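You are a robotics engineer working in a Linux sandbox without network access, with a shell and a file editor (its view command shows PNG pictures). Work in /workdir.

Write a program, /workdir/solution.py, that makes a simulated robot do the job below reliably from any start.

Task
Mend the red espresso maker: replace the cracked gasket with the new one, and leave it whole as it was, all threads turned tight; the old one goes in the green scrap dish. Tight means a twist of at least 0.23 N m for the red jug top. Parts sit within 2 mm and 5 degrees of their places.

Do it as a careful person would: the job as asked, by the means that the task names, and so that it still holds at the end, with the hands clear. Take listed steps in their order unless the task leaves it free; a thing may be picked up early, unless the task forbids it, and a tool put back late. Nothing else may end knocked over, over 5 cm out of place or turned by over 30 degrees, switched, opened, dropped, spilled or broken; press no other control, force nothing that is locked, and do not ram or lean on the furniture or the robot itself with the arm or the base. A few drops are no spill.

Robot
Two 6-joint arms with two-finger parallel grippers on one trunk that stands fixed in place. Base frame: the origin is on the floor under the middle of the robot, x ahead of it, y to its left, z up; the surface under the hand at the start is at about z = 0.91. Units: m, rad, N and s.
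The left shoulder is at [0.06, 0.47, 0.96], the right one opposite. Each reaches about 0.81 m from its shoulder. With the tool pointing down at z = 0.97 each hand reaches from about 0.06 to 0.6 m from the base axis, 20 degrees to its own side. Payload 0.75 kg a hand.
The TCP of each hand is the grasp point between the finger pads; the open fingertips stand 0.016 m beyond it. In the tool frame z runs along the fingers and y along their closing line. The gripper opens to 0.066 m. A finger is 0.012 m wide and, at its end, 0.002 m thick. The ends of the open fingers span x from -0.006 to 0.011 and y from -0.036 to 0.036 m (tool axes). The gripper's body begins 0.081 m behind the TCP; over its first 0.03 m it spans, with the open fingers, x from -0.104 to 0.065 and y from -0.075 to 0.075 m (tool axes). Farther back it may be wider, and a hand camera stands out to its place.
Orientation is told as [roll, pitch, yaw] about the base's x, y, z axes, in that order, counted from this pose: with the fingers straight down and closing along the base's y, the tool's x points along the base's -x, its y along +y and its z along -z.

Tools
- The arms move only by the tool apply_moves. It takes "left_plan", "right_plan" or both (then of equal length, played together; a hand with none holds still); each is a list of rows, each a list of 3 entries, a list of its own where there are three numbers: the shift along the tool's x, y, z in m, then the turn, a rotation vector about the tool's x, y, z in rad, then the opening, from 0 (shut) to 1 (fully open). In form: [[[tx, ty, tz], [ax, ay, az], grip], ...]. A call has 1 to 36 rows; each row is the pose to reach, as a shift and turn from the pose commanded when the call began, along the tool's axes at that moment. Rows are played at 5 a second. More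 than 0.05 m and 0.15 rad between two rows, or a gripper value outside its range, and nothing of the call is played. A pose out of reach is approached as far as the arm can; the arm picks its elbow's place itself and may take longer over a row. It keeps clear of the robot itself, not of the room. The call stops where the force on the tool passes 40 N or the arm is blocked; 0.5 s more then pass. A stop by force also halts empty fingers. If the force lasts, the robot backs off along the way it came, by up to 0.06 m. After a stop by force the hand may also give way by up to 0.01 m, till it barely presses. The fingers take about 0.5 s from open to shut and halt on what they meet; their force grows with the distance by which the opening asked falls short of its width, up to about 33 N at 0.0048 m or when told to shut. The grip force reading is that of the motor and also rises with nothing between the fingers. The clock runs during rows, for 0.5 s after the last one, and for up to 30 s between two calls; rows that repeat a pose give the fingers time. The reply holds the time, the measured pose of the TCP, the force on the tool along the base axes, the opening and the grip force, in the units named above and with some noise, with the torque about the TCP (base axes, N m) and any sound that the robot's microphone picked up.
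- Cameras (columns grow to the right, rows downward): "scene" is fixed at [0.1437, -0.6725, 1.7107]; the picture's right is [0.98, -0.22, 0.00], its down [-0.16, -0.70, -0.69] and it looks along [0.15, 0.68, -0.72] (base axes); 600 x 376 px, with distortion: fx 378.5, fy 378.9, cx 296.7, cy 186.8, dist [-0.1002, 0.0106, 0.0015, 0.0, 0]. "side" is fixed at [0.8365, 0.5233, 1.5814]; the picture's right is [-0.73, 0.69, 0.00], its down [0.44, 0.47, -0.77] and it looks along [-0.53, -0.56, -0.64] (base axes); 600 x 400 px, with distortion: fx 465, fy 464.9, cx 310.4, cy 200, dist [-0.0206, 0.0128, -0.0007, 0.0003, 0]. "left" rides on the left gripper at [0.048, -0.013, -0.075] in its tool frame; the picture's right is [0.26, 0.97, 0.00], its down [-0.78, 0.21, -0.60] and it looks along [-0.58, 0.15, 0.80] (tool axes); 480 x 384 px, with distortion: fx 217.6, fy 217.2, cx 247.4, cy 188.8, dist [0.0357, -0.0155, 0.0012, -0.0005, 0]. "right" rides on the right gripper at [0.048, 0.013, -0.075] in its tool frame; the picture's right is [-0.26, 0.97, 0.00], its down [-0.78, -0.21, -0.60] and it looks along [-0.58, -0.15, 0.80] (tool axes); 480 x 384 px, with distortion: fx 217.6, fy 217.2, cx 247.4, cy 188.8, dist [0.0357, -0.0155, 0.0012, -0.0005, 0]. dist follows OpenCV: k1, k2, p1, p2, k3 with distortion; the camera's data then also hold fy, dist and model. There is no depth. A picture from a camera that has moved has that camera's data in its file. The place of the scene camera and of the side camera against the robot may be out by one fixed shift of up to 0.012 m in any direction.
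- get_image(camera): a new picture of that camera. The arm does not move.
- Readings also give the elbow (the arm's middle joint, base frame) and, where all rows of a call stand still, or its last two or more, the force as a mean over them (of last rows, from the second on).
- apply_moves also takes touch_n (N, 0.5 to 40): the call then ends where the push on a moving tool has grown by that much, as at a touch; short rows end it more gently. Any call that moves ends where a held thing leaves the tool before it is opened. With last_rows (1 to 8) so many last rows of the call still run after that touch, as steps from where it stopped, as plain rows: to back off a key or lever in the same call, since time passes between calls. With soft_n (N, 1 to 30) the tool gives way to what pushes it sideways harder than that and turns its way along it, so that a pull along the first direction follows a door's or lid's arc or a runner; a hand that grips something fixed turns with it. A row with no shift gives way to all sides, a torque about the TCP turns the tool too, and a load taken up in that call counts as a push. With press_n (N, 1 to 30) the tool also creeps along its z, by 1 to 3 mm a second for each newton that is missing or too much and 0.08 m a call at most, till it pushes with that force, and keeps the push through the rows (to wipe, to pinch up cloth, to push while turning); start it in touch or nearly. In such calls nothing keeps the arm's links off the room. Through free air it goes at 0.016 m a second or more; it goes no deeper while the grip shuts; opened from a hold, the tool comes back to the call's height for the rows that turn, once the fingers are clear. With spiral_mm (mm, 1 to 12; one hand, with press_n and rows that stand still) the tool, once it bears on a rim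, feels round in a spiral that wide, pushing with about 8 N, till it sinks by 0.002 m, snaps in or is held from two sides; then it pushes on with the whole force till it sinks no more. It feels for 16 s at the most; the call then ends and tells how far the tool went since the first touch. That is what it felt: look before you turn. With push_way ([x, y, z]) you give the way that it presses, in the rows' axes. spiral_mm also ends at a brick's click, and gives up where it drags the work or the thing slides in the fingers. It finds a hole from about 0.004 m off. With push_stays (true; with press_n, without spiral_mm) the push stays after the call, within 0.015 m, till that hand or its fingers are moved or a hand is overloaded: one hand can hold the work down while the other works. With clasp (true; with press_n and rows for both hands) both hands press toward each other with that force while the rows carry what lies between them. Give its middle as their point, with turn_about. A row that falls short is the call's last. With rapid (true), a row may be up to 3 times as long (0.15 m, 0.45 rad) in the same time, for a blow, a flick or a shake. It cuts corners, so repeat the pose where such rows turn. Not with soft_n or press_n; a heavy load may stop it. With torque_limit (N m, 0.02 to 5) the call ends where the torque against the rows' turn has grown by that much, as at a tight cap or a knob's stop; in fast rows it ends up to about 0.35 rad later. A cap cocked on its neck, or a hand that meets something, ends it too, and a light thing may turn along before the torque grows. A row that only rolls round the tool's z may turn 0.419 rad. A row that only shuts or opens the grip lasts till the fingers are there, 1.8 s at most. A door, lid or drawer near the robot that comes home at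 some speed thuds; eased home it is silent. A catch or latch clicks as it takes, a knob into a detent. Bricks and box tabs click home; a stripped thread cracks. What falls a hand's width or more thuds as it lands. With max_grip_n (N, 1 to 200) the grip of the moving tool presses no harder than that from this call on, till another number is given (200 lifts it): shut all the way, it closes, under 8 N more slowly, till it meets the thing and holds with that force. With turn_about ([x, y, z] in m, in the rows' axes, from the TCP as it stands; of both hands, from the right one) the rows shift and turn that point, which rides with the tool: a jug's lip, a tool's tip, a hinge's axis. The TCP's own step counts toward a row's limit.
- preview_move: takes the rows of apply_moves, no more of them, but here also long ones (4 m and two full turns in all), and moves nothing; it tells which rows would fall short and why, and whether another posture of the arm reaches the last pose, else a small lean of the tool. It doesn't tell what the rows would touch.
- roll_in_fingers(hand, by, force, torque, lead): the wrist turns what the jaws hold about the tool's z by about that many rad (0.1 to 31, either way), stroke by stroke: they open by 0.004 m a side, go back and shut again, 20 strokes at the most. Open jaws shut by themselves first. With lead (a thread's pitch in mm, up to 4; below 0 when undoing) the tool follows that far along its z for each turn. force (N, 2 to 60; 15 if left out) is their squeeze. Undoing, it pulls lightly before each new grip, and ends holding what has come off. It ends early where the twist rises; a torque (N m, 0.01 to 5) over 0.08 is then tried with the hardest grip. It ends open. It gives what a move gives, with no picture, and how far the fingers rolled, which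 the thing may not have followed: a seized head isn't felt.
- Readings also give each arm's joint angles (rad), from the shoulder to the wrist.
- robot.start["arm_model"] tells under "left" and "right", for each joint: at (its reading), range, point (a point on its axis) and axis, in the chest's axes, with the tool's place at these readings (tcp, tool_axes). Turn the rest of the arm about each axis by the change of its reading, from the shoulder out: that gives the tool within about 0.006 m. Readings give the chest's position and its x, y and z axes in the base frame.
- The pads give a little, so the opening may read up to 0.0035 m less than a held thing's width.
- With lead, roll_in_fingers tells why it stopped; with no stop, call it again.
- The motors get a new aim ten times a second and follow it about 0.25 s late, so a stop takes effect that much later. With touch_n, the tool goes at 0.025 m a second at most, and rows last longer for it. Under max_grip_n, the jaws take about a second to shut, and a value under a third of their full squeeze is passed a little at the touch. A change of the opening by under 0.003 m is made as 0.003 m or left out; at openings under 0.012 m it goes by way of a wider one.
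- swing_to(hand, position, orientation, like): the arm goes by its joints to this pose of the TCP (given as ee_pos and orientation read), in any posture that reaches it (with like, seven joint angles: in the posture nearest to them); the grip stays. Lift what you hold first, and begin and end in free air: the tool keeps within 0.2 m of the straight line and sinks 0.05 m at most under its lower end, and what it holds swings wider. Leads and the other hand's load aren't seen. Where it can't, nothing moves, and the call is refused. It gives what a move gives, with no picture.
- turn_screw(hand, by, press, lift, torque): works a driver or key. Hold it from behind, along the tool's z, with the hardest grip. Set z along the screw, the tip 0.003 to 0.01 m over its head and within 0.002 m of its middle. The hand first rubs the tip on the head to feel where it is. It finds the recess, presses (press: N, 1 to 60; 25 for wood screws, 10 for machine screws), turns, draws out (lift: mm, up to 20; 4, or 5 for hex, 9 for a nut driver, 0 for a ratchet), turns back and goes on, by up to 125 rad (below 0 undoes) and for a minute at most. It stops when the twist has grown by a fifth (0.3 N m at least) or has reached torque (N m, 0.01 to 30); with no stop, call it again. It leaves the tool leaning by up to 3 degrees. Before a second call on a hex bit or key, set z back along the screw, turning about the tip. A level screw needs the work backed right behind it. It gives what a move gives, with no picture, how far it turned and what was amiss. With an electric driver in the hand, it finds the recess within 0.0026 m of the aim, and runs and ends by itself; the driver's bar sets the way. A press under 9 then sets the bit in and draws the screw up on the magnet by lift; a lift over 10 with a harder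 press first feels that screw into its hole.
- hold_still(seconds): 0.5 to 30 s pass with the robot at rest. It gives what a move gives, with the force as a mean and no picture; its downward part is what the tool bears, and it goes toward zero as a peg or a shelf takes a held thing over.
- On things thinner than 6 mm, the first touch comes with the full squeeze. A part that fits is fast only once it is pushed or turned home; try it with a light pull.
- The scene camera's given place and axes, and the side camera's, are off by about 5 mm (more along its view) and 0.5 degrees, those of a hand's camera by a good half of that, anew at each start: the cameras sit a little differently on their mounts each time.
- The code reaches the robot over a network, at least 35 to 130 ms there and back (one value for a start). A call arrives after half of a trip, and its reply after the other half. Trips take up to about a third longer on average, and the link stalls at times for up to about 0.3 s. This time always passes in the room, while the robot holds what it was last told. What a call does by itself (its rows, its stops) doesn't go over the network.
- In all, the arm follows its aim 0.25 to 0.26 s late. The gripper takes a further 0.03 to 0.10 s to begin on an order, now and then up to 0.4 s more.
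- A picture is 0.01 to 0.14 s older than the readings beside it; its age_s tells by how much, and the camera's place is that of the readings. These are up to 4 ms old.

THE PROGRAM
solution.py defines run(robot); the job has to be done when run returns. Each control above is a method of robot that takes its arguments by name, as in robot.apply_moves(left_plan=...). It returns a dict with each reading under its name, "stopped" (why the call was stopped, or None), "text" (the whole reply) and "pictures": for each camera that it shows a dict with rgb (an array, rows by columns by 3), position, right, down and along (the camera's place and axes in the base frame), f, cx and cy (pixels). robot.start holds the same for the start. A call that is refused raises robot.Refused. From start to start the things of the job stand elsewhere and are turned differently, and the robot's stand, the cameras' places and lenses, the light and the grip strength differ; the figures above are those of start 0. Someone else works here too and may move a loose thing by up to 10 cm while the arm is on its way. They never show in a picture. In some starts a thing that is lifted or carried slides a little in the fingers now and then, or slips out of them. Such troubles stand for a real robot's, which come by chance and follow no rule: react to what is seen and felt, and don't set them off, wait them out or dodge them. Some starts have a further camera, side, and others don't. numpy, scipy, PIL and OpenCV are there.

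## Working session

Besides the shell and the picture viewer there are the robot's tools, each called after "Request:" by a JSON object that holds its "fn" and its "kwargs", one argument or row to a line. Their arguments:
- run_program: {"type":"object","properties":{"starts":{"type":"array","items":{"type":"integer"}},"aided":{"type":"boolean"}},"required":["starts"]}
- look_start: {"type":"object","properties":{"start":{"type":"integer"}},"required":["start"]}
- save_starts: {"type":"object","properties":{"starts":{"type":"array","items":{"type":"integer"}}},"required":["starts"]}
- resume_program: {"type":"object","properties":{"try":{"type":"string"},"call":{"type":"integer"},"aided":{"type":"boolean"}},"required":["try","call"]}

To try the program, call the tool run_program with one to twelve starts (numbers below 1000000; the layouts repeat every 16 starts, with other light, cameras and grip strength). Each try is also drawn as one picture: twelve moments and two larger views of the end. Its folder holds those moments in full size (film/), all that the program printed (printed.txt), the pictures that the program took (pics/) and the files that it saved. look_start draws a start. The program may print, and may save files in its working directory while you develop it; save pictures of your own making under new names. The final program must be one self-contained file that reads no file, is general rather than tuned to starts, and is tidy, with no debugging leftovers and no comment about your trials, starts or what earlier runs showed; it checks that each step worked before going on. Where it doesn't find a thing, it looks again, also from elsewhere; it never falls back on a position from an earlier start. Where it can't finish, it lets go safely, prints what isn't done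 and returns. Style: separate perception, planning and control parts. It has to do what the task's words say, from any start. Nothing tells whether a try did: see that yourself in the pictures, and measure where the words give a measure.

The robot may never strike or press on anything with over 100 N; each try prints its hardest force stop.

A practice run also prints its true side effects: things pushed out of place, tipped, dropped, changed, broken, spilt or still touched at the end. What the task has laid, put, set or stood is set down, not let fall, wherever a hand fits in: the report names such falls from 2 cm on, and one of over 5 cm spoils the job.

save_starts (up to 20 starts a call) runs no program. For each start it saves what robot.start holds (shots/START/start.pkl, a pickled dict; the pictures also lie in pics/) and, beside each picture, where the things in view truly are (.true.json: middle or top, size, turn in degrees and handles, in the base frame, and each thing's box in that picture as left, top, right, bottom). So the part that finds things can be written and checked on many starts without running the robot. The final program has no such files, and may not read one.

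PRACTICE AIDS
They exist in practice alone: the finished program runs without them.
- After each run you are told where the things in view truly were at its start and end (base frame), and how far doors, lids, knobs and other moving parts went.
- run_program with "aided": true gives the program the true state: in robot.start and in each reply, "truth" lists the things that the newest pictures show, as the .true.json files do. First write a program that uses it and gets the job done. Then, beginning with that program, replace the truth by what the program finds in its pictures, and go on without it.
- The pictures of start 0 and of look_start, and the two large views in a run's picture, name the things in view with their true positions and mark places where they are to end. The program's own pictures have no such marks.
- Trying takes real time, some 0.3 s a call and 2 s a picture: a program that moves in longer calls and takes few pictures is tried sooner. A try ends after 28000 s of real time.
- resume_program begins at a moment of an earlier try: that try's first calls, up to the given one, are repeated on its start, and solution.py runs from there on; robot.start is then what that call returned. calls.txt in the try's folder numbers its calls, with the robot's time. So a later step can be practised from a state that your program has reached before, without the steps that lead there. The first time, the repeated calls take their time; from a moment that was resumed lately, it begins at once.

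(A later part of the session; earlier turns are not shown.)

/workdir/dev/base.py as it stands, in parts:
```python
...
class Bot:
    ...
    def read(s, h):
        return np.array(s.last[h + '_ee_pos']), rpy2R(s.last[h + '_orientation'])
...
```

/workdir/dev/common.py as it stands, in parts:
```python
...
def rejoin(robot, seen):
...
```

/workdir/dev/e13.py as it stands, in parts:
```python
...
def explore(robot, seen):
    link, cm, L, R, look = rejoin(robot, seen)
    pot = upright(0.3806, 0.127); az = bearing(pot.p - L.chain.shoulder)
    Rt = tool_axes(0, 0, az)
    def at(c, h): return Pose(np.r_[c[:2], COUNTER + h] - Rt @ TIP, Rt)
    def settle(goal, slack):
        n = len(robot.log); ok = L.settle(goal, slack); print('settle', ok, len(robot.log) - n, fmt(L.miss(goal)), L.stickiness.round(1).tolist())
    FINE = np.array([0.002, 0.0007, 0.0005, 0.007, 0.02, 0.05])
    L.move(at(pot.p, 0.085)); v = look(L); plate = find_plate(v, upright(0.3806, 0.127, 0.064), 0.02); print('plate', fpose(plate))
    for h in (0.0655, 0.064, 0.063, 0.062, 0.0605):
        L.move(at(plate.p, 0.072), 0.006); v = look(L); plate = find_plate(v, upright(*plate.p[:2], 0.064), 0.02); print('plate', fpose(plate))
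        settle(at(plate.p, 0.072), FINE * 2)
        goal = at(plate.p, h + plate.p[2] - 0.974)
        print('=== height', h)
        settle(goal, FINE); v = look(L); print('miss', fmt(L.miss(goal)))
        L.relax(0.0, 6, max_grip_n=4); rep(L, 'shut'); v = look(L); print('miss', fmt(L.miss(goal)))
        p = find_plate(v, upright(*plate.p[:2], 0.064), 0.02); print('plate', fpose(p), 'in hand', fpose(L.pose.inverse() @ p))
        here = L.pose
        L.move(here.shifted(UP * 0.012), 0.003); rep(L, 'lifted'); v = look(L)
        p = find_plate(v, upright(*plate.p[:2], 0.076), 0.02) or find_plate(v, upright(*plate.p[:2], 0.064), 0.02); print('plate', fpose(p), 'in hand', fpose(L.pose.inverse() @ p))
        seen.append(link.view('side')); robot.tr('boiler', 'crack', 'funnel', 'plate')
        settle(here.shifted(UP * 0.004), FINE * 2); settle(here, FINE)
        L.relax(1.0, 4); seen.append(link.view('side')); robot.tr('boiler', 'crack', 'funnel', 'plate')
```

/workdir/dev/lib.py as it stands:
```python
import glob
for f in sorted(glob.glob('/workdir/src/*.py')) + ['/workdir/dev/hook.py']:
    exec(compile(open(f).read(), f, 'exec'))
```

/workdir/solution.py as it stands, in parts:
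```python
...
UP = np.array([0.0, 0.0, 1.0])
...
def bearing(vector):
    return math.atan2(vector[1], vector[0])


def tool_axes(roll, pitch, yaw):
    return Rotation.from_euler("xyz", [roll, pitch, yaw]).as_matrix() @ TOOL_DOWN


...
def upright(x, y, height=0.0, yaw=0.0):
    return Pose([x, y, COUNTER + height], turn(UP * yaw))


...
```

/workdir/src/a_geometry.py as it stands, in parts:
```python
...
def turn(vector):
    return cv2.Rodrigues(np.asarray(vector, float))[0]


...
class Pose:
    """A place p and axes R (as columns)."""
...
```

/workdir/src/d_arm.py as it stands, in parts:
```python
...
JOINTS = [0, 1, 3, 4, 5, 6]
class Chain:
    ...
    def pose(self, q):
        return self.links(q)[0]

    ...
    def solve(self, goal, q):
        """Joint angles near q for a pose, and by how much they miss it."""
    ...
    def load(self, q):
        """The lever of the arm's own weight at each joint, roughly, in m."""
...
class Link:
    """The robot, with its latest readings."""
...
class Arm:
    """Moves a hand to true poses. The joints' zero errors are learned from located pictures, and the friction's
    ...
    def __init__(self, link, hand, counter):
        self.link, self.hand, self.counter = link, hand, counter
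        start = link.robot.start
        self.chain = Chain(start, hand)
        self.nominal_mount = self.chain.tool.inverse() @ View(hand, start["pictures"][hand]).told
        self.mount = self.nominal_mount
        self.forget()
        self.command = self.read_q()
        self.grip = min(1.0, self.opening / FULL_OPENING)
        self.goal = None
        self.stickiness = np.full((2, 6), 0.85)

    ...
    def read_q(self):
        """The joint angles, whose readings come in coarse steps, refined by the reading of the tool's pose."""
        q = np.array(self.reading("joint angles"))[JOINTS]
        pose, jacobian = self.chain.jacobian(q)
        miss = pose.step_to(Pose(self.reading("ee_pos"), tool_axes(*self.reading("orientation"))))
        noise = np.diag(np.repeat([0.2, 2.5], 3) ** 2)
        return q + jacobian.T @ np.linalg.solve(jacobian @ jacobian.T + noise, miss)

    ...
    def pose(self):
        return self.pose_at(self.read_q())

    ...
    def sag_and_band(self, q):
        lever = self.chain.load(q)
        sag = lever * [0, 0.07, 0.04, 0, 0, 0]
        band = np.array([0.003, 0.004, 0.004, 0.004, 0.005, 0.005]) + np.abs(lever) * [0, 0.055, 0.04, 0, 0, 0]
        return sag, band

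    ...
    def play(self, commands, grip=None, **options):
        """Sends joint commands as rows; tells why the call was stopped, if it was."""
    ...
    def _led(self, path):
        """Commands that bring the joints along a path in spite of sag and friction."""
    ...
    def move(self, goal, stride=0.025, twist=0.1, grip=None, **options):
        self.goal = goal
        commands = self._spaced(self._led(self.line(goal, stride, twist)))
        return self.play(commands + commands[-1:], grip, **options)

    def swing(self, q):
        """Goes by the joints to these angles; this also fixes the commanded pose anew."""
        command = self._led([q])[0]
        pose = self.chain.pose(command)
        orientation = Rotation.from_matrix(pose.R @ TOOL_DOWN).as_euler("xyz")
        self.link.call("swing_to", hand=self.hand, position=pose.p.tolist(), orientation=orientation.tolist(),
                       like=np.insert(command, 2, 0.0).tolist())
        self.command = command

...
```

Request:
{"fn": "resume_program", "kwargs": {
  "try": "012_start0",
  "call": 152,
  "aided": true
}}

```text
start 0: the program ran to its end; ended at 578 s after 238 calls; force stops 0; side effects: sp plate is still touched; picture: runs/015_start0/film.png
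truly, at the start (base frame, m): two-cup boiler middle [0.379, 0.115, 0.939], turned -136.0 degrees; new gasket middle [0.442, -0.023, 0.932], turned -96.0 degrees; red jug top middle [0.387, 0.123, 1.013], turned -136.0 degrees; scrap top [0.485, 0.299, 0.914], turned 148.0 degrees; green scrap dish middle [0.485, 0.299, 0.919], turned 148.0 degrees; spares box middle [0.442, -0.023, 0.92], turned -96.0 degrees; kitchen scale tare button middle [0.664, 0.185, 0.929], slid to -0.0 (shut 0.0, open 0.002)
truly, at the end (base frame, m): two-cup boiler middle [0.38, 0.12, 0.939], turned -120.0 degrees; two-cup funnel middle [0.381, 0.119, 0.944], turned -122.0 degrees; new gasket middle [0.442, -0.023, 0.932], turned -96.0 degrees; filter plate middle [0.381, 0.115, 0.976], turned -126.0 degrees; red jug top middle [0.339, 0.32, 0.963], turned 172.0 degrees; cracked gasket middle [0.381, 0.119, 0.971], turned -122.0 degrees; scrap top [0.485, 0.299, 0.914], turned 148.0 degrees; spares box middle [0.442, -0.023, 0.92], turned -96.0 degrees; green scrap dish middle [0.485, 0.299, 0.919], turned 148.0 degrees; kitchen scale tare button middle [0.664, 0.185, 0.929], slid to -0.0 (shut 0.0, open 0.002); pantry cupboard drawer middle [0.54, 0.285, 0.781], slid to 0.0 (shut 0.0, open 0.475); saucer middle [0.7, 0.05, 0.918], turned -90.0 degrees; saucer middle [0.68, -0.09, 0.918], turned -90.0 degrees; top cutlery unit drawer middle [0.54, -0.148, 0.78], slid to 0.0 (shut 0.0, open 0.475); kitchen scale middle [0.75, 0.24, 0.919], turned -90.0 degrees
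truly, parts that move: kitchen scale tare button slides from 0 (shut) to 2 (open) mm: -0 at the start, -0 to -0 on the way, -0 at the end; pantry cupboard drawer slides from 0 (shut) to 475 (open) mm: 0 at the start, 0 to 0 on the way, 0 at the end; top cutlery unit drawer slides from 0 (shut) to 475 (open) mm: 0 at the start, 0 to 0 on the way, 0 at the end
] -120.0 0 [0.918, 0.971] [0.054, 0.054, 0.053]
      truth filter plate [0.379, 0.119, 0.974] -125.0 0 [0.971, 0.977] [0.056, 0.056, 0.005]
      truth cracked gasket [0.379, 0.119, 0.971] -120.0 0 [0.969, 0.973] [0.057, 0.057, 0.004]
  located True 515 surprise [-0.2 -0.1  0.2] mm [-0.05 -0.04 -0.03] deg
plate [380.6 128.2 974.3] tilt 0.2 yaw 55.0
settle True 7 [ 1.7 -0.6  0.4] mm [ 0.02 -1.76 -0.04] deg [[0.2, 0.2, 0.8, 0.3, 0.2, 0.9], [1.6, 1.6, 2.4, 1.0, 0.6, 1.0]]
=== height 0.0605
settle False 20 [ 0.4 -0.5  2.5] mm [-0.01 -0.83  0.24] deg [[0.2, 0.2, 0.8, 0.6, 0.2, 0.8], [1.6, 1.5, 2.5, 1.2, 0.6, 0.4]]
  located True 474 surprise [ 0.5  0.1 -0. ] mm [0.01 0.04 0.05] deg
miss [ 0.7 -0.9  2.5] mm [-0.04 -0.87  0.29] deg
shut left n 207 t 519.3 q [ 0.78  0.43  1.19  0.11  1.54 -0.01] dq [ 0. 24.  1. -3. -2. -0.]  F [2.6, -0.5, 0.3] T [0.03, 0.05, -0.01] o 0.0546 5.4 None
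  located True 438 surprise [-0.2  0.   0. ] mm [ 0.02  0.03 -0.01] deg
miss [ 2.3 -1.3  4.9] mm [ 0.11 -0.37  0.27] deg
plate [381.6 128.9 974.3] tilt 0.3 yaw 54.7 in hand [ 6.6 -0.1 18. ] tilt 179.7 yaw 78.6
lifted left n 209 t 521.9 q [ 0.78  0.42  1.17  0.11  1.55 -0.01] dq [0. 0. 0. 0. 0. 0.]  F [-3.4, 4.3, -2.7] T [-0.12, -0.05, 0.02] o 0.0299 0.0 stopped in row 2 (left hand): the held thing left the tool; the commanded pose is now the measured one
  located True 358 surprise [ 0.   0.4 -0.2] mm [ 0.05  0.04 -0.03] deg
plate [382.8 130.3 974.9] tilt 0.8 yaw 54.9 in hand [ 8.8  1.7 25.6] tilt 179.0 yaw 78.4
      truth two-cup boiler [0.38, 0.12, 0.939] -120.0 0 [0.91, 0.968] [0.077, 0.077, 0.058]
      truth two-cup funnel [0.38, 0.12, 0.944] -120.0 0 [0.918, 0.971] [0.054, 0.054, 0.053]
      truth filter plate [0.381, 0.122, 0.974] -125.0 1 [0.971, 0.978] [0.056, 0.056, 0.005]
      truth cracked gasket [0.38, 0.12, 0.971] -120.0 0 [0.969, 0.973] [0.057, 0.057, 0.004]
settle True 13 [ 1.6 -0.2  0.9] mm [-0.02 -2.27 -0.14] deg [[0.2, 0.2, 0.8, 0.2, 0.4, 0.8], [1.6, 1.7, 2.1, 1.3, 1.6, 0.7]]
settle False 20 [2.4 2.2 0.4] mm [ 0.3  -1.97  0.36] deg [[2.5, 0.2, 0.8, 0.2, 0.4, 0.8], [1.2, 1.7, 1.6, 1.1, 1.0, 1.1]]
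      truth two-cup boiler [0.38, 0.12, 0.939] -120.0 0 [0.91, 0.968] [0.077, 0.077, 0.058]
      truth two-cup funnel [0.381, 0.119, 0.944] -122.0 0 [0.918, 0.971] [0.054, 0.054, 0.053]
      truth filter plate [0.381, 0.115, 0.976] -126.0 1 [0.973, 0.98] [0.056, 0.056, 0.005]
      truth cracked gasket [0.381, 0.119, 0.971] -122.0 0 [0.969, 0.973] [0.057, 0.057, 0.004]
```

```bash
cd /workdir; sed -n '/RESUMED/,$p' runs/015*/printed.txt | cut -c1-190 | tail -n +6 | grep -v "located True" | sed 's/ \[0.0[0-9]*, 0.0[0-9]*, 0.0[0-9]*\]$//'
```

```text
errors [ 1.69  0.47 -0.25 -6.28 -0.87  0.37] [-3.9  1.6  1.4]
errors [-0.5  -0.43  0.77  1.53  0.58 -2.41] [8.  8.3 3. ]
plate [380.5 127.3 974.4] tilt 0.2 yaw 0.3
plate [380.5 127.2 974.4] tilt 0.2 yaw 0.3
settle True 3 [-0.2  0.1 -0.4] mm [-0.03  0.31 -0.15] deg [[0.8, 0.8, 0.8, 0.8, 0.8, 0.8], [0.8, 0.9, 0.8, 0.8, 0.8, 0.8]]
=== height 0.0655
settle True 1 [ 0.3  0.3 -0.1] mm [-0.04 -0.19 -0.17] deg [[0.8, 0.8, 0.8, 0.8, 0.8, 0.8], [0.8, 0.9, 0.8, 0.8, 0.8, 0.8]]
miss [0.4 0.3 0.1] mm [-0.05 -0.2  -0.17] deg
shut left n 20 t 241.6 q [ 0.79  0.42  1.2   0.11  1.53 -0.02] dq [-0. 24. 11. -0. -2.  0.]  F [-0.9, 0.3, 0.6] T [-0.05, -0.03, 0.03] o 0.0547 2.6 None
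miss [ 0.1  0.1 -0.6] mm [-0.05 -0.24 -0.18] deg
plate [380.5 127.  974.8] tilt 0.8 yaw 53.9 in hand [ 4.4 -0.1 17. ] tilt 179.4 yaw 79.0
lifted left n 22 t 245.0 q [ 0.79  0.42  1.16  0.11  1.58 -0.02] dq [0. 0. 0. 0. 0. 0.]  F [-1.4, 1.4, -1.5] T [-0.12, -0.08, 0.05] o 0.0332 0.0 stopped in row 5 (left hand): the held thing 
plate [380.1 127.  974.6] tilt 0.2 yaw 54.4 in hand [ 4.8 -0.4 31.6] tilt 179.9 yaw 78.5
      truth two-cup boiler [0.379, 0.119, 0.939] -120.0 0 [0.91, 0.968]
      truth two-cup funnel [0.379, 0.118, 0.944] -120.0 0 [0.918, 0.971]
      truth filter plate [0.379, 0.118, 0.974] -125.0 0 [0.971, 0.977]
      truth cracked gasket [0.379, 0.118, 0.971] -120.0 0 [0.969, 0.973]
settle True 9 [3.9 0.3 0.1] mm [ 0.02 -1.85 -0.29] deg [[0.8, 0.8, 0.8, 0.8, 0.8, 0.8], [1.5, 1.9, 0.8, 0.9, 0.7, 0.8]]
settle True 5 [ 1.8 -0.2 -0.1] mm [ 0.14 -0.78 -0.16] deg [[0.8, 0.3, 0.8, 0.8, 0.2, 0.8], [1.5, 2.0, 0.7, 0.9, 1.2, 0.8]]
      truth two-cup boiler [0.379, 0.119, 0.939] -120.0 0 [0.91, 0.968]
      truth two-cup funnel [0.379, 0.118, 0.944] -120.0 0 [0.918, 0.971]
      truth filter plate [0.379, 0.119, 0.974] -125.0 0 [0.971, 0.977]
      truth cracked gasket [0.379, 0.118, 0.971] -120.0 0 [0.969, 0.973]
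plate [380.7 127.5 974.3] tilt 0.2 yaw 54.3
settle True 1 [ 2.7  0.1 -0.9] mm [0.19 0.01 0.22] deg [[0.8, 0.3, 0.8, 0.8, 0.2, 0.8], [1.5, 1.8, 0.7, 0.9, 1.4, 0.8]]
=== height 0.064
settle True 15 [ 1.6  0.3 -0.1] mm [ 0.08 -0.91 -0.33] deg [[0.9, 0.2, 0.8, 0.9, 0.2, 0.9], [1.5, 1.7, 1.6, 0.9, 1.0, 0.8]]
miss [1.8 0.2 0.1] mm [ 0.14 -0.87 -0.4 ] deg
shut left n 60 t 300.3 q [ 0.79  0.43  1.18  0.11  1.55 -0.02] dq [ 1. 23.  3.  0. -2.  0.]  F [4.2, -2.9, -0.4] T [0.0, 0.07, -0.01] o 0.042 0.1 None
miss [3.1 0.3 2.4] mm [ 0.08 -0.41 -0.42] deg
plate [381.2 128.1 974.4] tilt 0.4 yaw 54.8 in hand [ 7.6  1.  19. ] tilt 179.5 yaw 77.8
lifted left n 62 t 302.7 q [ 0.79  0.42  1.13  0.11  1.59 -0.02] dq [-1. 21. 10. -0. -4. -0.]  F [-0.2, 0.2, -3.2] T [-0.08, -0.04, 0.0] o 0.0002 0.0 None
plate [381.  128.2 974.3] tilt 0.5 yaw 54.8 in hand [ 9.3  0.9 40.1] tilt 178.7 yaw 77.8
      truth two-cup boiler [0.379, 0.119, 0.939] -120.0 0 [0.91, 0.968]
      truth two-cup funnel [0.379, 0.119, 0.944] -120.0 0 [0.918, 0.971]
      truth filter plate [0.38, 0.119, 0.974] -125.0 0 [0.971, 0.977]
      truth cracked gasket [0.379, 0.119, 0.971] -120.0 0 [0.969, 0.973]
settle True 4 [ 2.6 -0.7  0.9] mm [ 0.09 -1.62  0.18] deg [[0.9, 0.2, 0.8, 0.6, 1.0, 0.9], [1.5, 1.8, 1.6, 1.8, 0.2, 0.6]]
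settle False 20 [2.7 0.8 2.3] mm [-0.08 -1.64  0.05] deg [[0.7, 0.4, 0.8, 0.4, 1.0, 0.6], [1.1, 1.7, 2.3, 1.5, 0.7, 0.4]]
      truth two-cup boiler [0.379, 0.119, 0.939] -120.0 0 [0.91, 0.968]
      truth two-cup funnel [0.379, 0.119, 0.944] -120.0 0 [0.918, 0.971]
      truth filter plate [0.379, 0.12, 0.974] -125.0 0 [0.971, 0.977]
      truth cracked gasket [0.379, 0.119, 0.971] -120.0 0 [0.969, 0.973]
plate [381.1 128.3 974.3] tilt 0.2 yaw 55.0
settle True 2 [ 0.3  0.4 -0.1] mm [ 0.16 -0.01  0.09] deg [[0.7, 0.4, 0.8, 0.5, 1.0, 0.6], [1.1, 1.9, 2.3, 1.5, 0.8, 0.4]]
=== height 0.063
settle True 4 [ 1.6 -0.   0.4] mm [-0.18 -0.6   0.01] deg [[0.7, 0.2, 0.8, 0.5, 1.0, 0.6], [1.1, 1.9, 2.3, 1.3, 0.6, 0.7]]
miss [ 1.7 -0.2  0.3] mm [-0.12 -0.59 -0.03] deg
shut left n 100 t 359.4 q [ 0.78  0.42  1.19  0.11  1.53 -0.02] dq [ 1. 19.  8. -0. -6.  0.]  F [5.0, -4.5, 1.2] T [0.07, 0.04, -0.02] o 0.0393 0.0 None
miss [2.8 0.  3.3] mm [-0.14  0.13 -0.08] deg
plate [381.1 128.3 974.2] tilt 0.1 yaw 54.9 in hand [ 7.4  0.1 19. ] tilt 179.8 yaw 78.1
lifted left n 102 t 362.0 q [ 0.78  0.41  1.14  0.11  1.58 -0.02] dq [-0. 22.  5. -0.  1. -0.]  F [-0.2, 1.1, -3.3] T [-0.14, -0.09, -0.02] o 0.0 25.7 None
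plate [380.9 128.3 974.2] tilt 0.3 yaw 55.0 in hand [ 9.4  0.  42.2] tilt 178.2 yaw 78.1
      truth two-cup boiler [0.379, 0.119, 0.939] -120.0 0 [0.91, 0.968]
      truth two-cup funnel [0.379, 0.119, 0.944] -120.0 0 [0.918, 0.971]
      truth filter plate [0.379, 0.12, 0.974] -125.0 0 [0.971, 0.977]
      truth cracked gasket [0.379, 0.119, 0.971] -120.0 0 [0.969, 0.973]
settle True 2 [ 1.6  0.7 -0.6] mm [ 0.12 -0.84  0.01] deg [[0.7, 0.2, 0.8, 0.6, 1.0, 0.6], [1.1, 2.1, 2.3, 1.3, 1.6, 0.7]]
settle True 18 [1.5 0.6 0.4] mm [-0.18 -1.08 -0.24] deg [[0.2, 0.2, 0.8, 0.5, 1.2, 0.8], [1.7, 2.0, 2.4, 0.9, 0.8, 0.9]]
      truth two-cup boiler [0.379, 0.119, 0.939] -120.0 0 [0.91, 0.968]
      truth two-cup funnel [0.379, 0.119, 0.944] -120.0 0 [0.918, 0.971]
      truth filter plate [0.38, 0.119, 0.974] -125.0 0 [0.971, 0.977]
      truth cracked gasket [0.379, 0.119, 0.971] -120.0 0 [0.969, 0.973]
plate [381.1 128.1 974.4] tilt 0.2 yaw 55.0
settle True 1 [-0.1  0.  -0.5] mm [-0.19 -0.51  0.07] deg [[0.2, 0.2, 0.8, 0.5, 1.2, 0.8], [1.7, 2.0, 2.4, 0.8, 0.3, 0.9]]
=== height 0.062
settle True 16 [ 1.5 -0.3  0.2] mm [-0.17 -0.95  0.44] deg [[0.2, 0.2, 0.8, 0.5, 1.0, 0.9], [1.6, 1.7, 2.2, 0.8, 1.4, 0.6]]
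miss [ 1.8 -0.2  0.6] mm [-0.2  -0.94  0.43] deg
shut left n 147 t 429.0 q [ 0.78  0.43  1.18  0.11  1.54 -0.01] dq [ 0. 23.  0.  0. -4. -0.]  F [7.2, -7.3, 1.5] T [0.03, 0.16, -0.01] o 0.0547 3.8 None
miss [ 4.2 -0.1  3.4] mm [-0.2  -0.21  0.42] deg
plate [381.1 128.1 974.3] tilt 0.2 yaw 55.0 in hand [ 8.5 -0.  18.1] tilt 179.9 yaw 78.5
lifted left n 149 t 431.4 q [ 0.78  0.43  1.15  0.11  1.57 -0.01] dq [0. 0. 0. 0. 0. 0.]  F [-4.2, 3.5, -3.2] T [-0.09, -0.09, 0.06] o 0.0389 0.0 stopped in row 3 (left hand): the held thing
plate [380.8 127.8 974.3] tilt 0.1 yaw 55.0 in hand [ 9.5 -0.3 31.9] tilt 179.4 yaw 78.4
      truth two-cup boiler [0.379, 0.119, 0.939] -120.0 0 [0.91, 0.968]
      truth two-cup funnel [0.379, 0.119, 0.944] -120.0 0 [0.918, 0.971]
      truth filter plate [0.379, 0.119, 0.974] -125.0 0 [0.971, 0.977]
      truth cracked gasket [0.379, 0.119, 0.971] -120.0 0 [0.969, 0.973]
settle True 3 [ 3.7 -0.2  0.9] mm [ 0.1  -1.39  0.04] deg [[0.2, 0.2, 0.8, 0.5, 1.0, 0.9], [1.6, 1.5, 2.2, 0.8, 0.2, 0.6]]
settle False 20 [3.5 0.3 2. ] mm [ 0.12 -1.54 -0.02] deg [[0.2, 0.2, 0.8, 0.2, 0.2, 0.9], [1.6, 1.6, 2.5, 0.7, 0.3, 0.7]]
      truth two-cup boiler [0.379, 0.119, 0.939] -120.0 0 [0.91, 0.968]
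      truth two-cup funnel [0.379, 0.119, 0.944] -120.0 0 [0.918, 0.971]
      truth filter plate [0.379, 0.119, 0.974] -125.0 0 [0.971, 0.977]
      truth cracked gasket [0.379, 0.119, 0.971] -120.0 0 [0.969, 0.973]
plate [380.6 128.2 974.3] tilt 0.2 yaw 55.0
settle True 7 [ 1.7 -0.6  0.4] mm [ 0.02 -1.76 -0.04] deg [[0.2, 0.2, 0.8, 0.3, 0.2, 0.9], [1.6, 1.6, 2.4, 1.0, 0.6, 1.0]]
=== height 0.0605
settle False 20 [ 0.4 -0.5  2.5] mm [-0.01 -0.83  0.24] deg [[0.2, 0.2, 0.8, 0.6, 0.2, 0.8], [1.6, 1.5, 2.5, 1.2, 0.6, 0.4]]
miss [ 0.7 -0.9  2.5] mm [-0.04 -0.87  0.29] deg
shut left n 207 t 519.3 q [ 0.78  0.43  1.19  0.11  1.54 -0.01] dq [ 0. 24.  1. -3. -2. -0.]  F [2.6, -0.5, 0.3] T [0.03, 0.05, -0.01] o 0.0546 5.4 None
miss [ 2.3 -1.3  4.9] mm [ 0.11 -0.37  0.27] deg
plate [381.6 128.9 974.3] tilt 0.3 yaw 54.7 in hand [ 6.6 -0.1 18. ] tilt 179.7 yaw 78.6
lifted left n 209 t 521.9 q [ 0.78  0.42  1.17  0.11  1.55 -0.01] dq [0. 0. 0. 0. 0. 0.]  F [-3.4, 4.3, -2.7] T [-0.12, -0.05, 0.02] o 0.0299 0.0 stopped in row 2 (left hand): the held thing
plate [382.8 130.3 974.9] tilt 0.8 yaw 54.9 in hand [ 8.8  1.7 25.6] tilt 179.0 yaw 78.4
      truth two-cup boiler [0.38, 0.12, 0.939] -120.0 0 [0.91, 0.968]
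      truth two-cup funnel [0.38, 0.12, 0.944] -120.0 0 [0.918, 0.971]
      truth filter plate [0.381, 0.122, 0.974] -125.0 1 [0.971, 0.978]
      truth cracked gasket [0.38, 0.12, 0.971] -120.0 0 [0.969, 0.973]
settle True 13 [ 1.6 -0.2  0.9] mm [-0.02 -2.27 -0.14] deg [[0.2, 0.2, 0.8, 0.2, 0.4, 0.8], [1.6, 1.7, 2.1, 1.3, 1.6, 0.7]]
settle False 20 [2.4 2.2 0.4] mm [ 0.3  -1.97  0.36] deg [[2.5, 0.2, 0.8, 0.2, 0.4, 0.8], [1.2, 1.7, 1.6, 1.1, 1.0, 1.1]]
      truth two-cup boiler [0.38, 0.12, 0.939] -120.0 0 [0.91, 0.968]
      truth two-cup funnel [0.381, 0.119, 0.944] -122.0 0 [0.918, 0.971]
      truth filter plate [0.381, 0.115, 0.976] -126.0 1 [0.973, 0.98]
      truth cracked gasket [0.381, 0.119, 0.971] -122.0 0 [0.969, 0.973]
```

```bash
cd /workdir; python - <<'EOF'
s=open('/workdir/src/d_arm.py').read()
s=s.replace('''                self.command = self.read_q()
                return reply["stopped"]''','''                self.swing(self.read_q())
                return reply["stopped"]''')
open('/workdir/src/d_arm.py','w').write(s)
s=open('/workdir/dev/e13.py').read()
s=s.replace("(0.0655, 0.064, 0.063, 0.062, 0.0605)","(0.0645, 0.0635, 0.0625, 0.0615, 0.0605)").replace("max_grip_n=4","max_grip_n=10")
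s=s.replace(", L.stickiness.round(1).tolist())",")")
open('/workdir/dev/e13.py','w').write(s)
EOF
cat src/*.py dev/hook.py dev/common.py dev/e13.py > solution.py
```

```text
(no output)
```

Request:
{"fn": "resume_program", "kwargs": {
  "try": "012_start0",
  "call": 152,
  "aided": true
}}

```text
start 0: the program ran to its end; ended at 492 s after 187 calls; force stops 0; side effects: none; picture: runs/016_start0/film.png
truly, at the start (base frame, m): two-cup boiler middle [0.379, 0.115, 0.939], turned -136.0 degrees; new gasket middle [0.442, -0.023, 0.932], turned -96.0 degrees; red jug top middle [0.387, 0.123, 1.013], turned -136.0 degrees; scrap top [0.485, 0.299, 0.914], turned 148.0 degrees; green scrap dish middle [0.485, 0.299, 0.919], turned 148.0 degrees; spares box middle [0.442, -0.023, 0.92], turned -96.0 degrees; kitchen scale tare button middle [0.664, 0.185, 0.929], slid to -0.0 (shut 0.0, open 0.002)
truly, at the end (base frame, m): two-cup boiler middle [0.379, 0.121, 0.939], turned -120.0 degrees; two-cup funnel middle [0.379, 0.121, 0.944], turned -120.0 degrees; new gasket middle [0.442, -0.023, 0.932], turned -96.0 degrees; filter plate middle [0.389, 0.12, 0.975], turned -125.0 degrees; red jug top middle [0.339, 0.32, 0.963], turned 172.0 degrees; cracked gasket middle [0.379, 0.121, 0.971], turned -120.0 degrees; scrap top [0.485, 0.299, 0.914], turned 148.0 degrees; spares box middle [0.442, -0.023, 0.92], turned -96.0 degrees; green scrap dish middle [0.485, 0.299, 0.919], turned 148.0 degrees; kitchen scale tare button middle [0.664, 0.185, 0.929], slid to -0.0 (shut 0.0, open 0.002); pantry cupboard drawer middle [0.54, 0.285, 0.781], slid to 0.0 (shut 0.0, open 0.475); saucer middle [0.7, 0.05, 0.918], turned -90.0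 degrees; saucer middle [0.68, -0.09, 0.918], turned -90.0 degrees; top cutlery unit drawer middle [0.54, -0.148, 0.78], slid to 0.0 (shut 0.0, open 0.475); kitchen scale middle [0.75, 0.24, 0.919], turned -90.0 degrees
truly, parts that move: kitchen scale tare button slides from 0 (shut) to 2 (open) mm: -0 at the start, -0 to -0 on the way, -0 at the end; pantry cupboard drawer slides from 0 (shut) to 475 (open) mm: 0 at the start, 0 to 0 on the way, 0 at the end; top cutlery unit drawer slides from 0 (shut) to 475 (open) mm: 0 at the start, 0 to 0 on the way, 0 at the end
056, 0.005]
      truth cracked gasket [0.38, 0.12, 0.971] -119.0 0 [0.969, 0.973] [0.057, 0.057, 0.004]
settle True 1 [1.9 0.7 0.8] mm [-0.18 -1.11 -0.01] deg
settle False 20 [ 0.9 -1.  -0.2] mm [-0.2  -2.36  0.39] deg
      truth two-cup boiler [0.38, 0.121, 0.939] -119.0 0 [0.91, 0.968] [0.077, 0.077, 0.058]
      truth two-cup funnel [0.38, 0.121, 0.944] -119.0 0 [0.918, 0.971] [0.054, 0.054, 0.053]
      truth filter plate [0.388, 0.121, 0.975] -124.0 4 [0.97, 0.98] [0.056, 0.056, 0.005]
      truth cracked gasket [0.38, 0.121, 0.971] -119.0 0 [0.969, 0.973] [0.057, 0.057, 0.004]
  located True 499 surprise [ 0.1  0.  -0.1] mm [-0.    0.05  0.03] deg
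plate [389.6 129.5 975.7] tilt 3.7 yaw 55.4
settle True 5 [ 2.  -0.1 -0.4] mm [ 0.07 -0.5  -0.22] deg
=== height 0.0605
settle True 10 [0.4 0.5 0.2] mm [-0.15 -0.9  -0.18] deg
  located True 461 surprise [0.4 0.2 0.2] mm [ 0.01 -0.06  0.08] deg
miss [0.5 0.2 0.4] mm [-0.1  -0.87 -0.1 ] deg
shut left n 186 t 482.2 q [ 0.77  0.45  1.16  0.11  1.55 -0.03] dq [-0. 25.  5.  0. -0.  0.]  F [-1.7, 0.5, 0.6] T [0.09, 0.0, 0.03] o 0.0547 8.9 None
  located True 378 surprise [0.  0.  0.3] mm [-0.    0.09  0.01] deg
miss [ 1.1 -0.   1.5] mm [-0.17 -0.77 -0.06] deg
plate [389.3 129.8 976.2] tilt 3.6 yaw 54.7 in hand [ 5.9 -0.  14.2] tilt 175.7 yaw 78.3
lifted left n 188 t 484.7 q [ 0.77  0.45  1.13  0.11  1.59 -0.03] dq [ -1.  34.  23.   1. -12.  -0.]  F [-0.2, 1.1, -3.5] T [-0.11, -0.07, 0.01] o 0.0547 9.0 None
  located True 425 surprise [-0.3 -0.2 -0.5] mm [ 0.04 -0.04 -0.04] deg
plate [389.5 129.2 986.6] tilt 3.8 yaw 54.6 in hand [ 6.  -0.1 14.3] tilt 175.6 yaw 78.3
      truth two-cup boiler [0.379, 0.121, 0.939] -120.0 0 [0.91, 0.968] [0.077, 0.077, 0.058]
      truth two-cup funnel [0.379, 0.121, 0.944] -120.0 0 [0.918, 0.971] [0.054, 0.054, 0.053]
      truth filter plate [0.388, 0.121, 0.987] -125.0 4 [0.981, 0.992] [0.056, 0.056, 0.005]
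      truth cracked gasket [0.379, 0.121, 0.971] -120.0 0 [0.969, 0.973] [0.057, 0.057, 0.004]
settle True 1 [1.7 0.2 0.3] mm [ 0.   -0.47 -0.02] deg
settle True 2 [1.6 0.  0. ] mm [-0.   -1.14  0.  ] deg
      truth two-cup boiler [0.379, 0.121, 0.939] -120.0 0 [0.91, 0.968] [0.077, 0.077, 0.058]
      truth two-cup funnel [0.379, 0.121, 0.944] -120.0 0 [0.918, 0.971] [0.054, 0.054, 0.053]
      truth filter plate [0.389, 0.12, 0.975] -125.0 5 [0.969, 0.981] [0.056, 0.056, 0.005]
      truth cracked gasket [0.379, 0.121, 0.971] -120.0 0 [0.969, 0.973] [0.057, 0.057, 0.004]
```

```bash
cd /workdir; sed -n '/RESUMED/,$p' runs/016*/printed.txt | cut -c1-190 | tail -n +8 | grep -v -E "located True|boiler" | sed 's/ \[0.0[0-9]*, 0.0[0-9]*, 0.0[0-9]*\]$//; s/q \[.*T \[[^]]*\]//'
```

```text
plate [380.5 127.2 974.4] tilt 0.3 yaw 0.3
plate [380.5 127.2 974.5] tilt 0.2 yaw 0.3
settle True 1 [-0.7  0.2  0.4] mm [-0.13 -0.13  0.06] deg
=== height 0.0645
settle True 4 [ 0.4 -0.3  0.3] mm [ 0.09 -0.78  0.01] deg
miss [ 0.5 -0.3  0.1] mm [ 0.08 -0.79  0.01] deg
shut left n 21 t 243.5  o 0.0546 8.9 None
miss [ 0.4 -0.4  0.4] mm [ 0.06 -0.77  0.02] deg
plate [380.5 127.7 974.2] tilt 0.2 yaw 54.3 in hand [ 5.1 -0.1 17.9] tilt 179.3 yaw 78.8
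lifted left n 24 t 246.9  o 0.0219 0.1 None
plate [381.  128.5 974.4] tilt 0.3 yaw 54.3 in hand [ 6.8  0.6 28.1] tilt 179.6 yaw 78.7
      truth two-cup funnel [0.379, 0.119, 0.944] -120.0 0 [0.918, 0.971]
      truth filter plate [0.379, 0.12, 0.974] -125.0 0 [0.971, 0.977]
      truth cracked gasket [0.379, 0.119, 0.971] -120.0 0 [0.969, 0.973]
settle True 1 [ 0.8 -0.2 -0.6] mm [ 0.12 -0.98  0.04] deg
settle True 4 [1.8 0.2 0.4] mm [-0.12 -0.85 -0.03] deg
      truth two-cup funnel [0.381, 0.119, 0.944] -120.0 0 [0.918, 0.971]
      truth filter plate [0.382, 0.126, 0.977] -135.0 6 [0.971, 0.983]
      truth cracked gasket [0.381, 0.119, 0.971] -120.0 0 [0.969, 0.973]
plate [383.6 133.8 975.6] tilt 3.0 yaw 47.0
settle True 2 [ 1.   0.3 -0.3] mm [ 0.04 -0.37  0.84] deg
=== height 0.0635
settle False 20 [2.9 0.1 0.4] mm [-0.08 -1.49  0.11] deg
miss [3.2 0.2 0.7] mm [-0.08 -1.43  0.05] deg
shut left n 59 t 297.4  o 0.0546 8.5 None
miss [3.3 0.1 1. ] mm [-0.09 -1.38  0.06] deg
plate [385.8 131.3 976. ] tilt 0.8 yaw 54.0 in hand [ 4.1 -0.  16.8] tilt 178.5 yaw 79.1
lifted left n 61 t 299.8  o 0.0546 8.5 None
plate [386.1 130.8 990.9] tilt 0.8 yaw 54.1 in hand [ 4.1  0.  16.8] tilt 178.5 yaw 79.1
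      truth two-cup funnel [0.381, 0.119, 0.944] -120.0 0 [0.918, 0.971]
      truth filter plate [0.385, 0.122, 0.991] -126.0 1 [0.988, 0.994]
      truth cracked gasket [0.381, 0.119, 0.971] -120.0 0 [0.969, 0.973]
settle True 2 [2.9 0.3 1. ] mm [-0.08 -0.64  0.1 ] deg
settle False 20 [ 1.7 -0.5  0.6] mm [-0.06 -1.14  0.07] deg
      truth two-cup funnel [0.381, 0.119, 0.944] -120.0 0 [0.918, 0.971]
      truth filter plate [0.386, 0.122, 0.975] -126.0 2 [0.971, 0.979]
      truth cracked gasket [0.381, 0.119, 0.971] -120.0 0 [0.969, 0.973]
plate [387.2 130.2 975.4] tilt 2.2 yaw 54.2
settle True 5 [-0.8 -0.1  0.9] mm [-0.09  0.47  0.2 ] deg
=== height 0.0625
settle True 4 [ 1.4 -0.4 -0.2] mm [-0.4  -0.26  0.14] deg
miss [ 1.4 -0.3 -0.3] mm [-0.4  -0.26  0.17] deg
shut left n 100 t 356.8  o 0.0547 8.6 None
miss [ 1.6 -0.3  0.1] mm [-0.42 -0.21  0.19] deg
plate [387.4 130.1 975.7] tilt 2.2 yaw 54.4 in hand [ 5.8 -0.1 14.9] tilt 177.3 yaw 78.9
lifted left n 102 t 359.3  o 0.0547 8.9 None
plate [388.9 129.  990. ] tilt 2.5 yaw 54.5 in hand [ 5.8 -0.1 14.9] tilt 177.3 yaw 78.9
      truth two-cup funnel [0.381, 0.119, 0.944] -120.0 0 [0.918, 0.971]
      truth filter plate [0.387, 0.12, 0.99] -125.0 3 [0.985, 0.994]
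      truth cracked gasket [0.381, 0.119, 0.971] -120.0 0 [0.969, 0.973]
settle True 4 [ 0.8 -0.2  0.7] mm [-0.15 -0.99  0.16] deg
settle False 20 [ 1.7 -0.4  0.5] mm [-0.24 -1.1   0.51] deg
      truth two-cup funnel [0.38, 0.12, 0.944] -119.0 0 [0.918, 0.971]
      truth filter plate [0.387, 0.12, 0.975] -125.0 3 [0.97, 0.98]
      truth cracked gasket [0.38, 0.12, 0.971] -119.0 0 [0.969, 0.973]
plate [388.6 129.  975.6] tilt 3.1 yaw 54.9
settle True 3 [ 1.1  0.5 -0.5] mm [ 0.26  0.08 -0.04] deg
=== height 0.0615
settle True 3 [1.3 0.  0.5] mm [ 0.03 -0.96 -0.  ] deg
miss [1.3 0.1 0.5] mm [ 0.04 -0.97  0.01] deg
shut left n 140 t 414.4  o 0.0547 8.4 None
miss [1.3 0.  1. ] mm [ 0.03 -0.96  0.03] deg
plate [388.5 129.  975.8] tilt 3.0 yaw 54.9 in hand [ 5.6 -0.1 14.9] tilt 176.3 yaw 78.2
lifted left n 142 t 416.8  o 0.0547 8.6 None
plate [389.5 128.4 992. ] tilt 3.3 yaw 54.9 in hand [ 5.6 -0.1 15. ] tilt 176.2 yaw 78.2
      truth two-cup funnel [0.38, 0.12, 0.944] -119.0 0 [0.918, 0.971]
      truth filter plate [0.388, 0.12, 0.992] -125.0 4 [0.987, 0.997]
      truth cracked gasket [0.38, 0.12, 0.971] -119.0 0 [0.969, 0.973]
settle True 1 [1.9 0.7 0.8] mm [-0.18 -1.11 -0.01] deg
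settle False 20 [ 0.9 -1.  -0.2] mm [-0.2  -2.36  0.39] deg
      truth two-cup funnel [0.38, 0.121, 0.944] -119.0 0 [0.918, 0.971]
      truth filter plate [0.388, 0.121, 0.975] -124.0 4 [0.97, 0.98]
      truth cracked gasket [0.38, 0.121, 0.971] -119.0 0 [0.969, 0.973]
plate [389.6 129.5 975.7] tilt 3.7 yaw 55.4
settle True 5 [ 2.  -0.1 -0.4] mm [ 0.07 -0.5  -0.22] deg
=== height 0.0605
settle True 10 [0.4 0.5 0.2] mm [-0.15 -0.9  -0.18] deg
miss [0.5 0.2 0.4] mm [-0.1  -0.87 -0.1 ] deg
shut left n 186 t 482.2  o 0.0547 8.9 None
miss [ 1.1 -0.   1.5] mm [-0.17 -0.77 -0.06] deg
plate [389.3 129.8 976.2] tilt 3.6 yaw 54.7 in hand [ 5.9 -0.  14.2] tilt 175.7 yaw 78.3
lifted left n 188 t 484.7  o 0.0547 9.0 None
plate [389.5 129.2 986.6] tilt 3.8 yaw 54.6 in hand [ 6.  -0.1 14.3] tilt 175.6 yaw 78.3
      truth two-cup funnel [0.379, 0.121, 0.944] -120.0 0 [0.918, 0.971]
      truth filter plate [0.388, 0.121, 0.987] -125.0 4 [0.981, 0.992]
      truth cracked gasket [0.379, 0.121, 0.971] -120.0 0 [0.969, 0.973]
settle True 1 [1.7 0.2 0.3] mm [ 0.   -0.47 -0.02] deg
settle True 2 [1.6 0.  0. ] mm [-0.   -1.14  0.  ] deg
      truth two-cup funnel [0.379, 0.121, 0.944] -120.0 0 [0.918, 0.971]
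      truth filter plate [0.389, 0.12, 0.975] -125.0 5 [0.969, 0.981]
      truth cracked gasket [0.379, 0.121, 0.971] -120.0 0 [0.969, 0.973]
```

```bash
cd /workdir; cat > dev/j1.py <<'EOF'
exec(open('/workdir/dev/lib.py').read())
import sys
def track(run, hand='left'):
    s, log = pickle.load(open(sorted(glob.glob('/workdir/runs/%s*' % run))[0] + '/log.pkl', 'rb'))
    class Rb: start = s
    link = Link(Rb); arm = Arm(link, hand, None); ch = arm.chain
    cmd = arm.read_q(); out = []
    for i, (n, k, r) in enumerate(log):
        if 'left_ee_pos' not in r: continue
        link.readings = r; rows = []
        if n == 'swing_to' and k['hand'] == hand: cmd = np.array(k['like'])[JOINTS]; rows = [cmd]
        elif hand + '_plan' in k:
            base = ch.pose(cmd)
            for t, a, g in k[hand + '_plan']:
                cmd = ch.solve(base @ Pose(t, turn(a)), cmd)[0]; rows.append(cmd)
        out.append((i + 1, n, r['clock'], rows, arm.read_q(), r))
    return arm, out
if __name__ == '__main__':
    arm, out = track(sys.argv[1])
    last = None
    for i, n, t, rows, q, r in out:
        if int(sys.argv[2]) <= i <= int(sys.argv[3]) and rows:
            f = lambda x: ' '.join('%6.1f' % (v * 1000) for v in x[:5])
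            print(i, t, len(rows), '| q-drive', f(last - rows[max(0, len(rows) - 2)]), '| moved', f(q - last), '| q-cmd', f(q - rows[-1]))
        last = q
EOF
python dev/j1.py 016 12 62
```

```text
13 232.1 4 | q-drive    0.6   18.4  -55.0    2.4   53.4 | moved    1.1   -0.8   49.7   -2.1  -45.8 | q-cmd    1.7   17.6   -5.2    0.3    7.6
15 234.5 5 | q-drive    0.0    2.4    7.8   -0.0    0.0 | moved   -0.7    0.1    2.2    1.7    0.2 | q-cmd   -0.7   22.2   10.0    1.7    0.2
16 236.1 5 | q-drive    0.0  -12.9    7.8   -0.0    8.1 | moved    0.5   19.1   -0.6    0.1   -2.1 | q-cmd    0.5   28.0    7.1    0.1    1.8
17 237.7 5 | q-drive    0.0   47.7    7.7    5.7    6.5 | moved    0.8   -0.3   -0.9   -5.7   -5.9 | q-cmd    0.8   27.5    6.8   -3.4   -4.5
18 239.3 5 | q-drive    0.0   49.2    7.7   -5.3   -9.5 | moved   -0.3   -5.2    1.3    1.9    4.0 | q-cmd   -0.3   21.7    9.1    0.0   -1.2
19 240.9 5 | q-drive    0.0    2.4    7.7   -0.0    0.0 | moved   -0.4    0.7    1.3   -0.1   -0.1 | q-cmd   -0.4   23.2    9.1   -0.1   -0.1
21 243.5 6 | q-drive   -0.0   24.5    7.7    0.0    0.0 | moved   -0.1   -0.5   -0.1   -0.0    0.2 | q-cmd   -0.1   24.0    7.6   -0.0    0.2
23 246.1 6 | q-drive   -0.0   38.7   56.9   -0.0  -44.0 | moved    0.4    0.1  -34.6    0.0   28.2 | q-cmd    0.4   38.8   22.3    0.0  -15.8
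24 246.9 1 | q-drive    0.0   24.6    7.8    0.0    0.0 | moved   -1.1   -0.2    0.1    0.4    0.2 | q-cmd   -1.1   24.3    7.8    0.4    0.2
27 249.4 5 | q-drive    0.0   -9.5    7.8   -0.0  -10.8 | moved    0.9   17.2   -4.0   -2.1   10.6 | q-cmd    0.9   28.4    3.8   -2.1    4.7
28 251.1 5 | q-drive    0.0   -1.2    7.7   -0.0    3.5 | moved    0.1    2.4    0.6   -0.0   -6.6 | q-cmd    0.1   20.1    8.4   -0.0   -5.9
29 252.7 5 | q-drive    0.0   -0.7    7.7   -0.0   -7.6 | moved    0.2    0.0    2.3   -0.2    1.2 | q-cmd    0.2   20.6   10.0   -0.2   -3.9
30 254.2 5 | q-drive    0.0   -2.3    7.7   -0.0    0.0 | moved   -0.5    0.8    1.2   -1.2   -1.1 | q-cmd   -0.5   22.8    8.9   -1.2   -1.1
31 255.9 5 | q-drive    0.0   24.8    7.7   -6.4    0.0 | moved   -0.6   -0.6    1.6    5.5   -4.2 | q-cmd   -0.6   24.2    9.3    2.6   -4.2
32 257.3 4 | q-drive    0.0   24.8    7.7   -0.0    0.0 | moved   -0.9   -2.1   -0.3    1.5   -0.1 | q-cmd   -0.9   22.7    7.5    1.5   -0.1
34 258.4 2 | q-drive   -3.1   77.6  -34.9    5.4   31.6 | moved    1.5  -32.6   34.7   -3.8  -28.4 | q-cmd   -1.6   45.0   -0.2    1.6    3.2
36 260.8 5 | q-drive   16.0   24.4    7.8   -0.0  -12.9 | moved   -9.7   -0.4    2.1   -0.0    4.3 | q-cmd    3.8   23.9    9.9   -0.0   -3.1
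37 262.4 5 | q-drive    8.3   24.3    7.8   -0.0    0.0 | moved   -3.2    0.3   -1.2    0.2    0.4 | q-cmd    0.6   24.6    6.5    0.2    0.4
38 264.1 5 | q-drive    0.0  -15.4    7.7   -0.0    0.0 | moved   -0.3   15.0    2.1    1.9   -4.0 | q-cmd   -0.3   25.6    9.8    1.9   -4.0
39 265.7 5 | q-drive    0.0   47.9    7.7    4.3    0.0 | moved    0.1   -3.2   -0.0   -3.8   -5.0 | q-cmd    0.1   23.9    7.7   -1.2   -5.0
40 267.4 5 | q-drive    0.0   24.5    7.7   -0.0  -15.2 | moved    0.8   -1.4    1.2   -0.6    6.1 | q-cmd    0.8   23.1    9.0   -0.6   -2.0
41 269.0 5 | q-drive    0.0   24.5    7.7   -0.0    0.0 | moved   -0.2   -0.1    0.6    0.1   -1.5 | q-cmd   -0.2   24.3    8.3    0.1   -1.5
42 270.6 5 | q-drive   -0.0   24.5    7.7    0.0    0.0 | moved    0.2   -0.4   -0.6   -0.1   -0.2 | q-cmd    0.2   24.1    7.1   -0.1   -0.2
43 272.2 5 | q-drive    0.0   -2.7    7.7   -0.0    0.0 | moved    0.0   14.1   -3.9    0.3    2.0 | q-cmd    0.0   36.8    3.8    0.3    2.0
44 273.8 5 | q-drive    0.0   55.0    7.7   -0.0  -12.7 | moved   -0.1   -7.2   -0.1   -0.1    7.1 | q-cmd   -0.1   27.2    7.6   -0.2    2.4
45 275.4 5 | q-drive    0.0   48.9    7.7   -0.0    3.1 | moved    0.1   -5.0   -1.3    0.0   -3.5 | q-cmd    0.1   22.1    6.4    0.0   -1.4
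46 277.0 5 | q-drive    0.0    2.0    7.7   -0.0    0.0 | moved   -0.1    5.5   -0.7    1.8   -1.0 | q-cmd   -0.1   26.8    7.0    1.8   -1.0
47 278.6 5 | q-drive    0.0   46.9    7.7    3.0    0.0 | moved    0.9   -0.4   -5.0   -2.5    4.4 | q-cmd    0.9   26.0    2.7   -0.7    4.5
48 280.3 5 | q-drive    0.0    4.7    7.7   -0.0    0.0 | moved    0.3    5.0   -2.5    1.0    3.4 | q-cmd    0.3   27.8    5.2    1.0    3.4
49 281.9 5 | q-drive    6.4   48.6    7.7   -0.0    0.0 | moved   -0.7   -0.5   -6.1   -0.3    3.6 | q-cmd    0.9   25.8    1.6   -0.3    3.6
50 283.5 5 | q-drive    0.0    5.4    7.7   -0.0  -13.2 | moved    0.4    5.0   -7.8   -0.7   14.2 | q-cmd    0.4   27.0   -0.1   -0.7    7.9
51 285.1 5 | q-drive    0.0    6.7    7.7   -0.0    0.0 | moved    0.4   -0.3    0.0    1.2   -1.7 | q-cmd    0.4   21.8    7.7    1.1   -1.7
52 286.7 5 | q-drive    6.8    4.0    7.7   -0.0    0.0 | moved   -4.3    0.3    0.2    0.0   -5.2 | q-cmd   -2.7   22.2    7.9    0.0   -5.1
53 288.3 5 | q-drive    0.0    2.3    7.7   -7.7    0.0 | moved    0.1    1.5   -0.4    2.1    1.9 | q-cmd    0.1   23.9    7.3   -3.5    1.9
54 289.9 5 | q-drive    0.0   24.7    7.7   -7.1    0.0 | moved    0.1   -0.4    6.7    5.0   -6.0 | q-cmd    0.1   24.3   14.4    1.8   -6.0
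55 291.6 5 | q-drive    0.0   51.5    7.7    2.9    0.0 | moved    1.4   -7.4   -0.3   -3.4    0.0 | q-cmd    1.4   20.0    7.3   -1.4    0.1
56 293.2 5 | q-drive    0.0   -0.7    7.7   -0.0    0.0 | moved   -0.4    3.8    0.7    0.0    0.1 | q-cmd   -0.4   23.6    8.4    0.0    0.1
57 294.8 5 | q-drive    0.0   24.6    7.7   -0.0    0.0 | moved    0.0    0.3   -0.5   -0.0   -1.7 | q-cmd    0.0   24.9    7.2   -0.0   -1.6
59 297.4 6 | q-drive    0.0   24.7    7.7   -0.0    0.0 | moved   -0.7   -0.6   -0.2    0.5    0.2 | q-cmd   -0.7   24.1    7.5    0.4    0.2
61 299.8 5 | q-drive    0.0   35.4   57.5   -0.0  -44.2 | moved   -0.0   -0.0  -50.3    1.6   47.7 | q-cmd    0.0   35.3    7.2    1.6    3.5
```

```bash
cd /workdir; python - <<'EOF'
s=open('/workdir/src/d_arm.py').read()
s=s.replace('''        command = self._led([q])[0]
        pose = self.chain.pose(command)''','''        self._swing(self._led([q])[0])

    def _swing(self, command):
        pose = self.chain.pose(command)''')
open('/workdir/src/d_arm.py','w').write(s)
EOF
cat > dev/e12.py <<'EOF'
RESUME = ('012', 8)
def explore(robot, seen):
    link, cm, L, R, look = rejoin(robot, seen)
    pot = upright(0.3806, 0.127); az = bearing(pot.p - L.chain.shoulder)
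    L.move(Pose(pot.p + UP * 0.105, tool_axes(0, 0, az))); look(L)
    q = L.read_q(); sag, band = L.sag_and_band(q); print('q', q, 'sag', sag, 'band', band)
    amp = band + 0.008
    levels = list(np.linspace(0, 1, 9)) + list(np.linspace(1, -1, 21))[1:] + list(np.linspace(-1, 1, 21))[1:] + [0] * 3
    f = lambda x: ' '.join('%6.1f' % (v * 1000) for v in x)
    for i, s in enumerate(levels):
        L._swing(q - sag + amp * s)
        r = L.read_q(); print('%5.2f' % s, link.readings['clock'], f(L.command - q), '|', f(r - q), '|', f(r - L.command))
    for i in range(4):
        L.play([L.command]); r = L.read_q(); print('play ', link.readings['clock'], f(L.command - q), '|', f(r - q), '|', f(r - L.command))
    print(link.readings['text'])
EOF
cat src/*.py dev/hook.py dev/common.py dev/e12.py > solution.py
```

```text
(no output)
```

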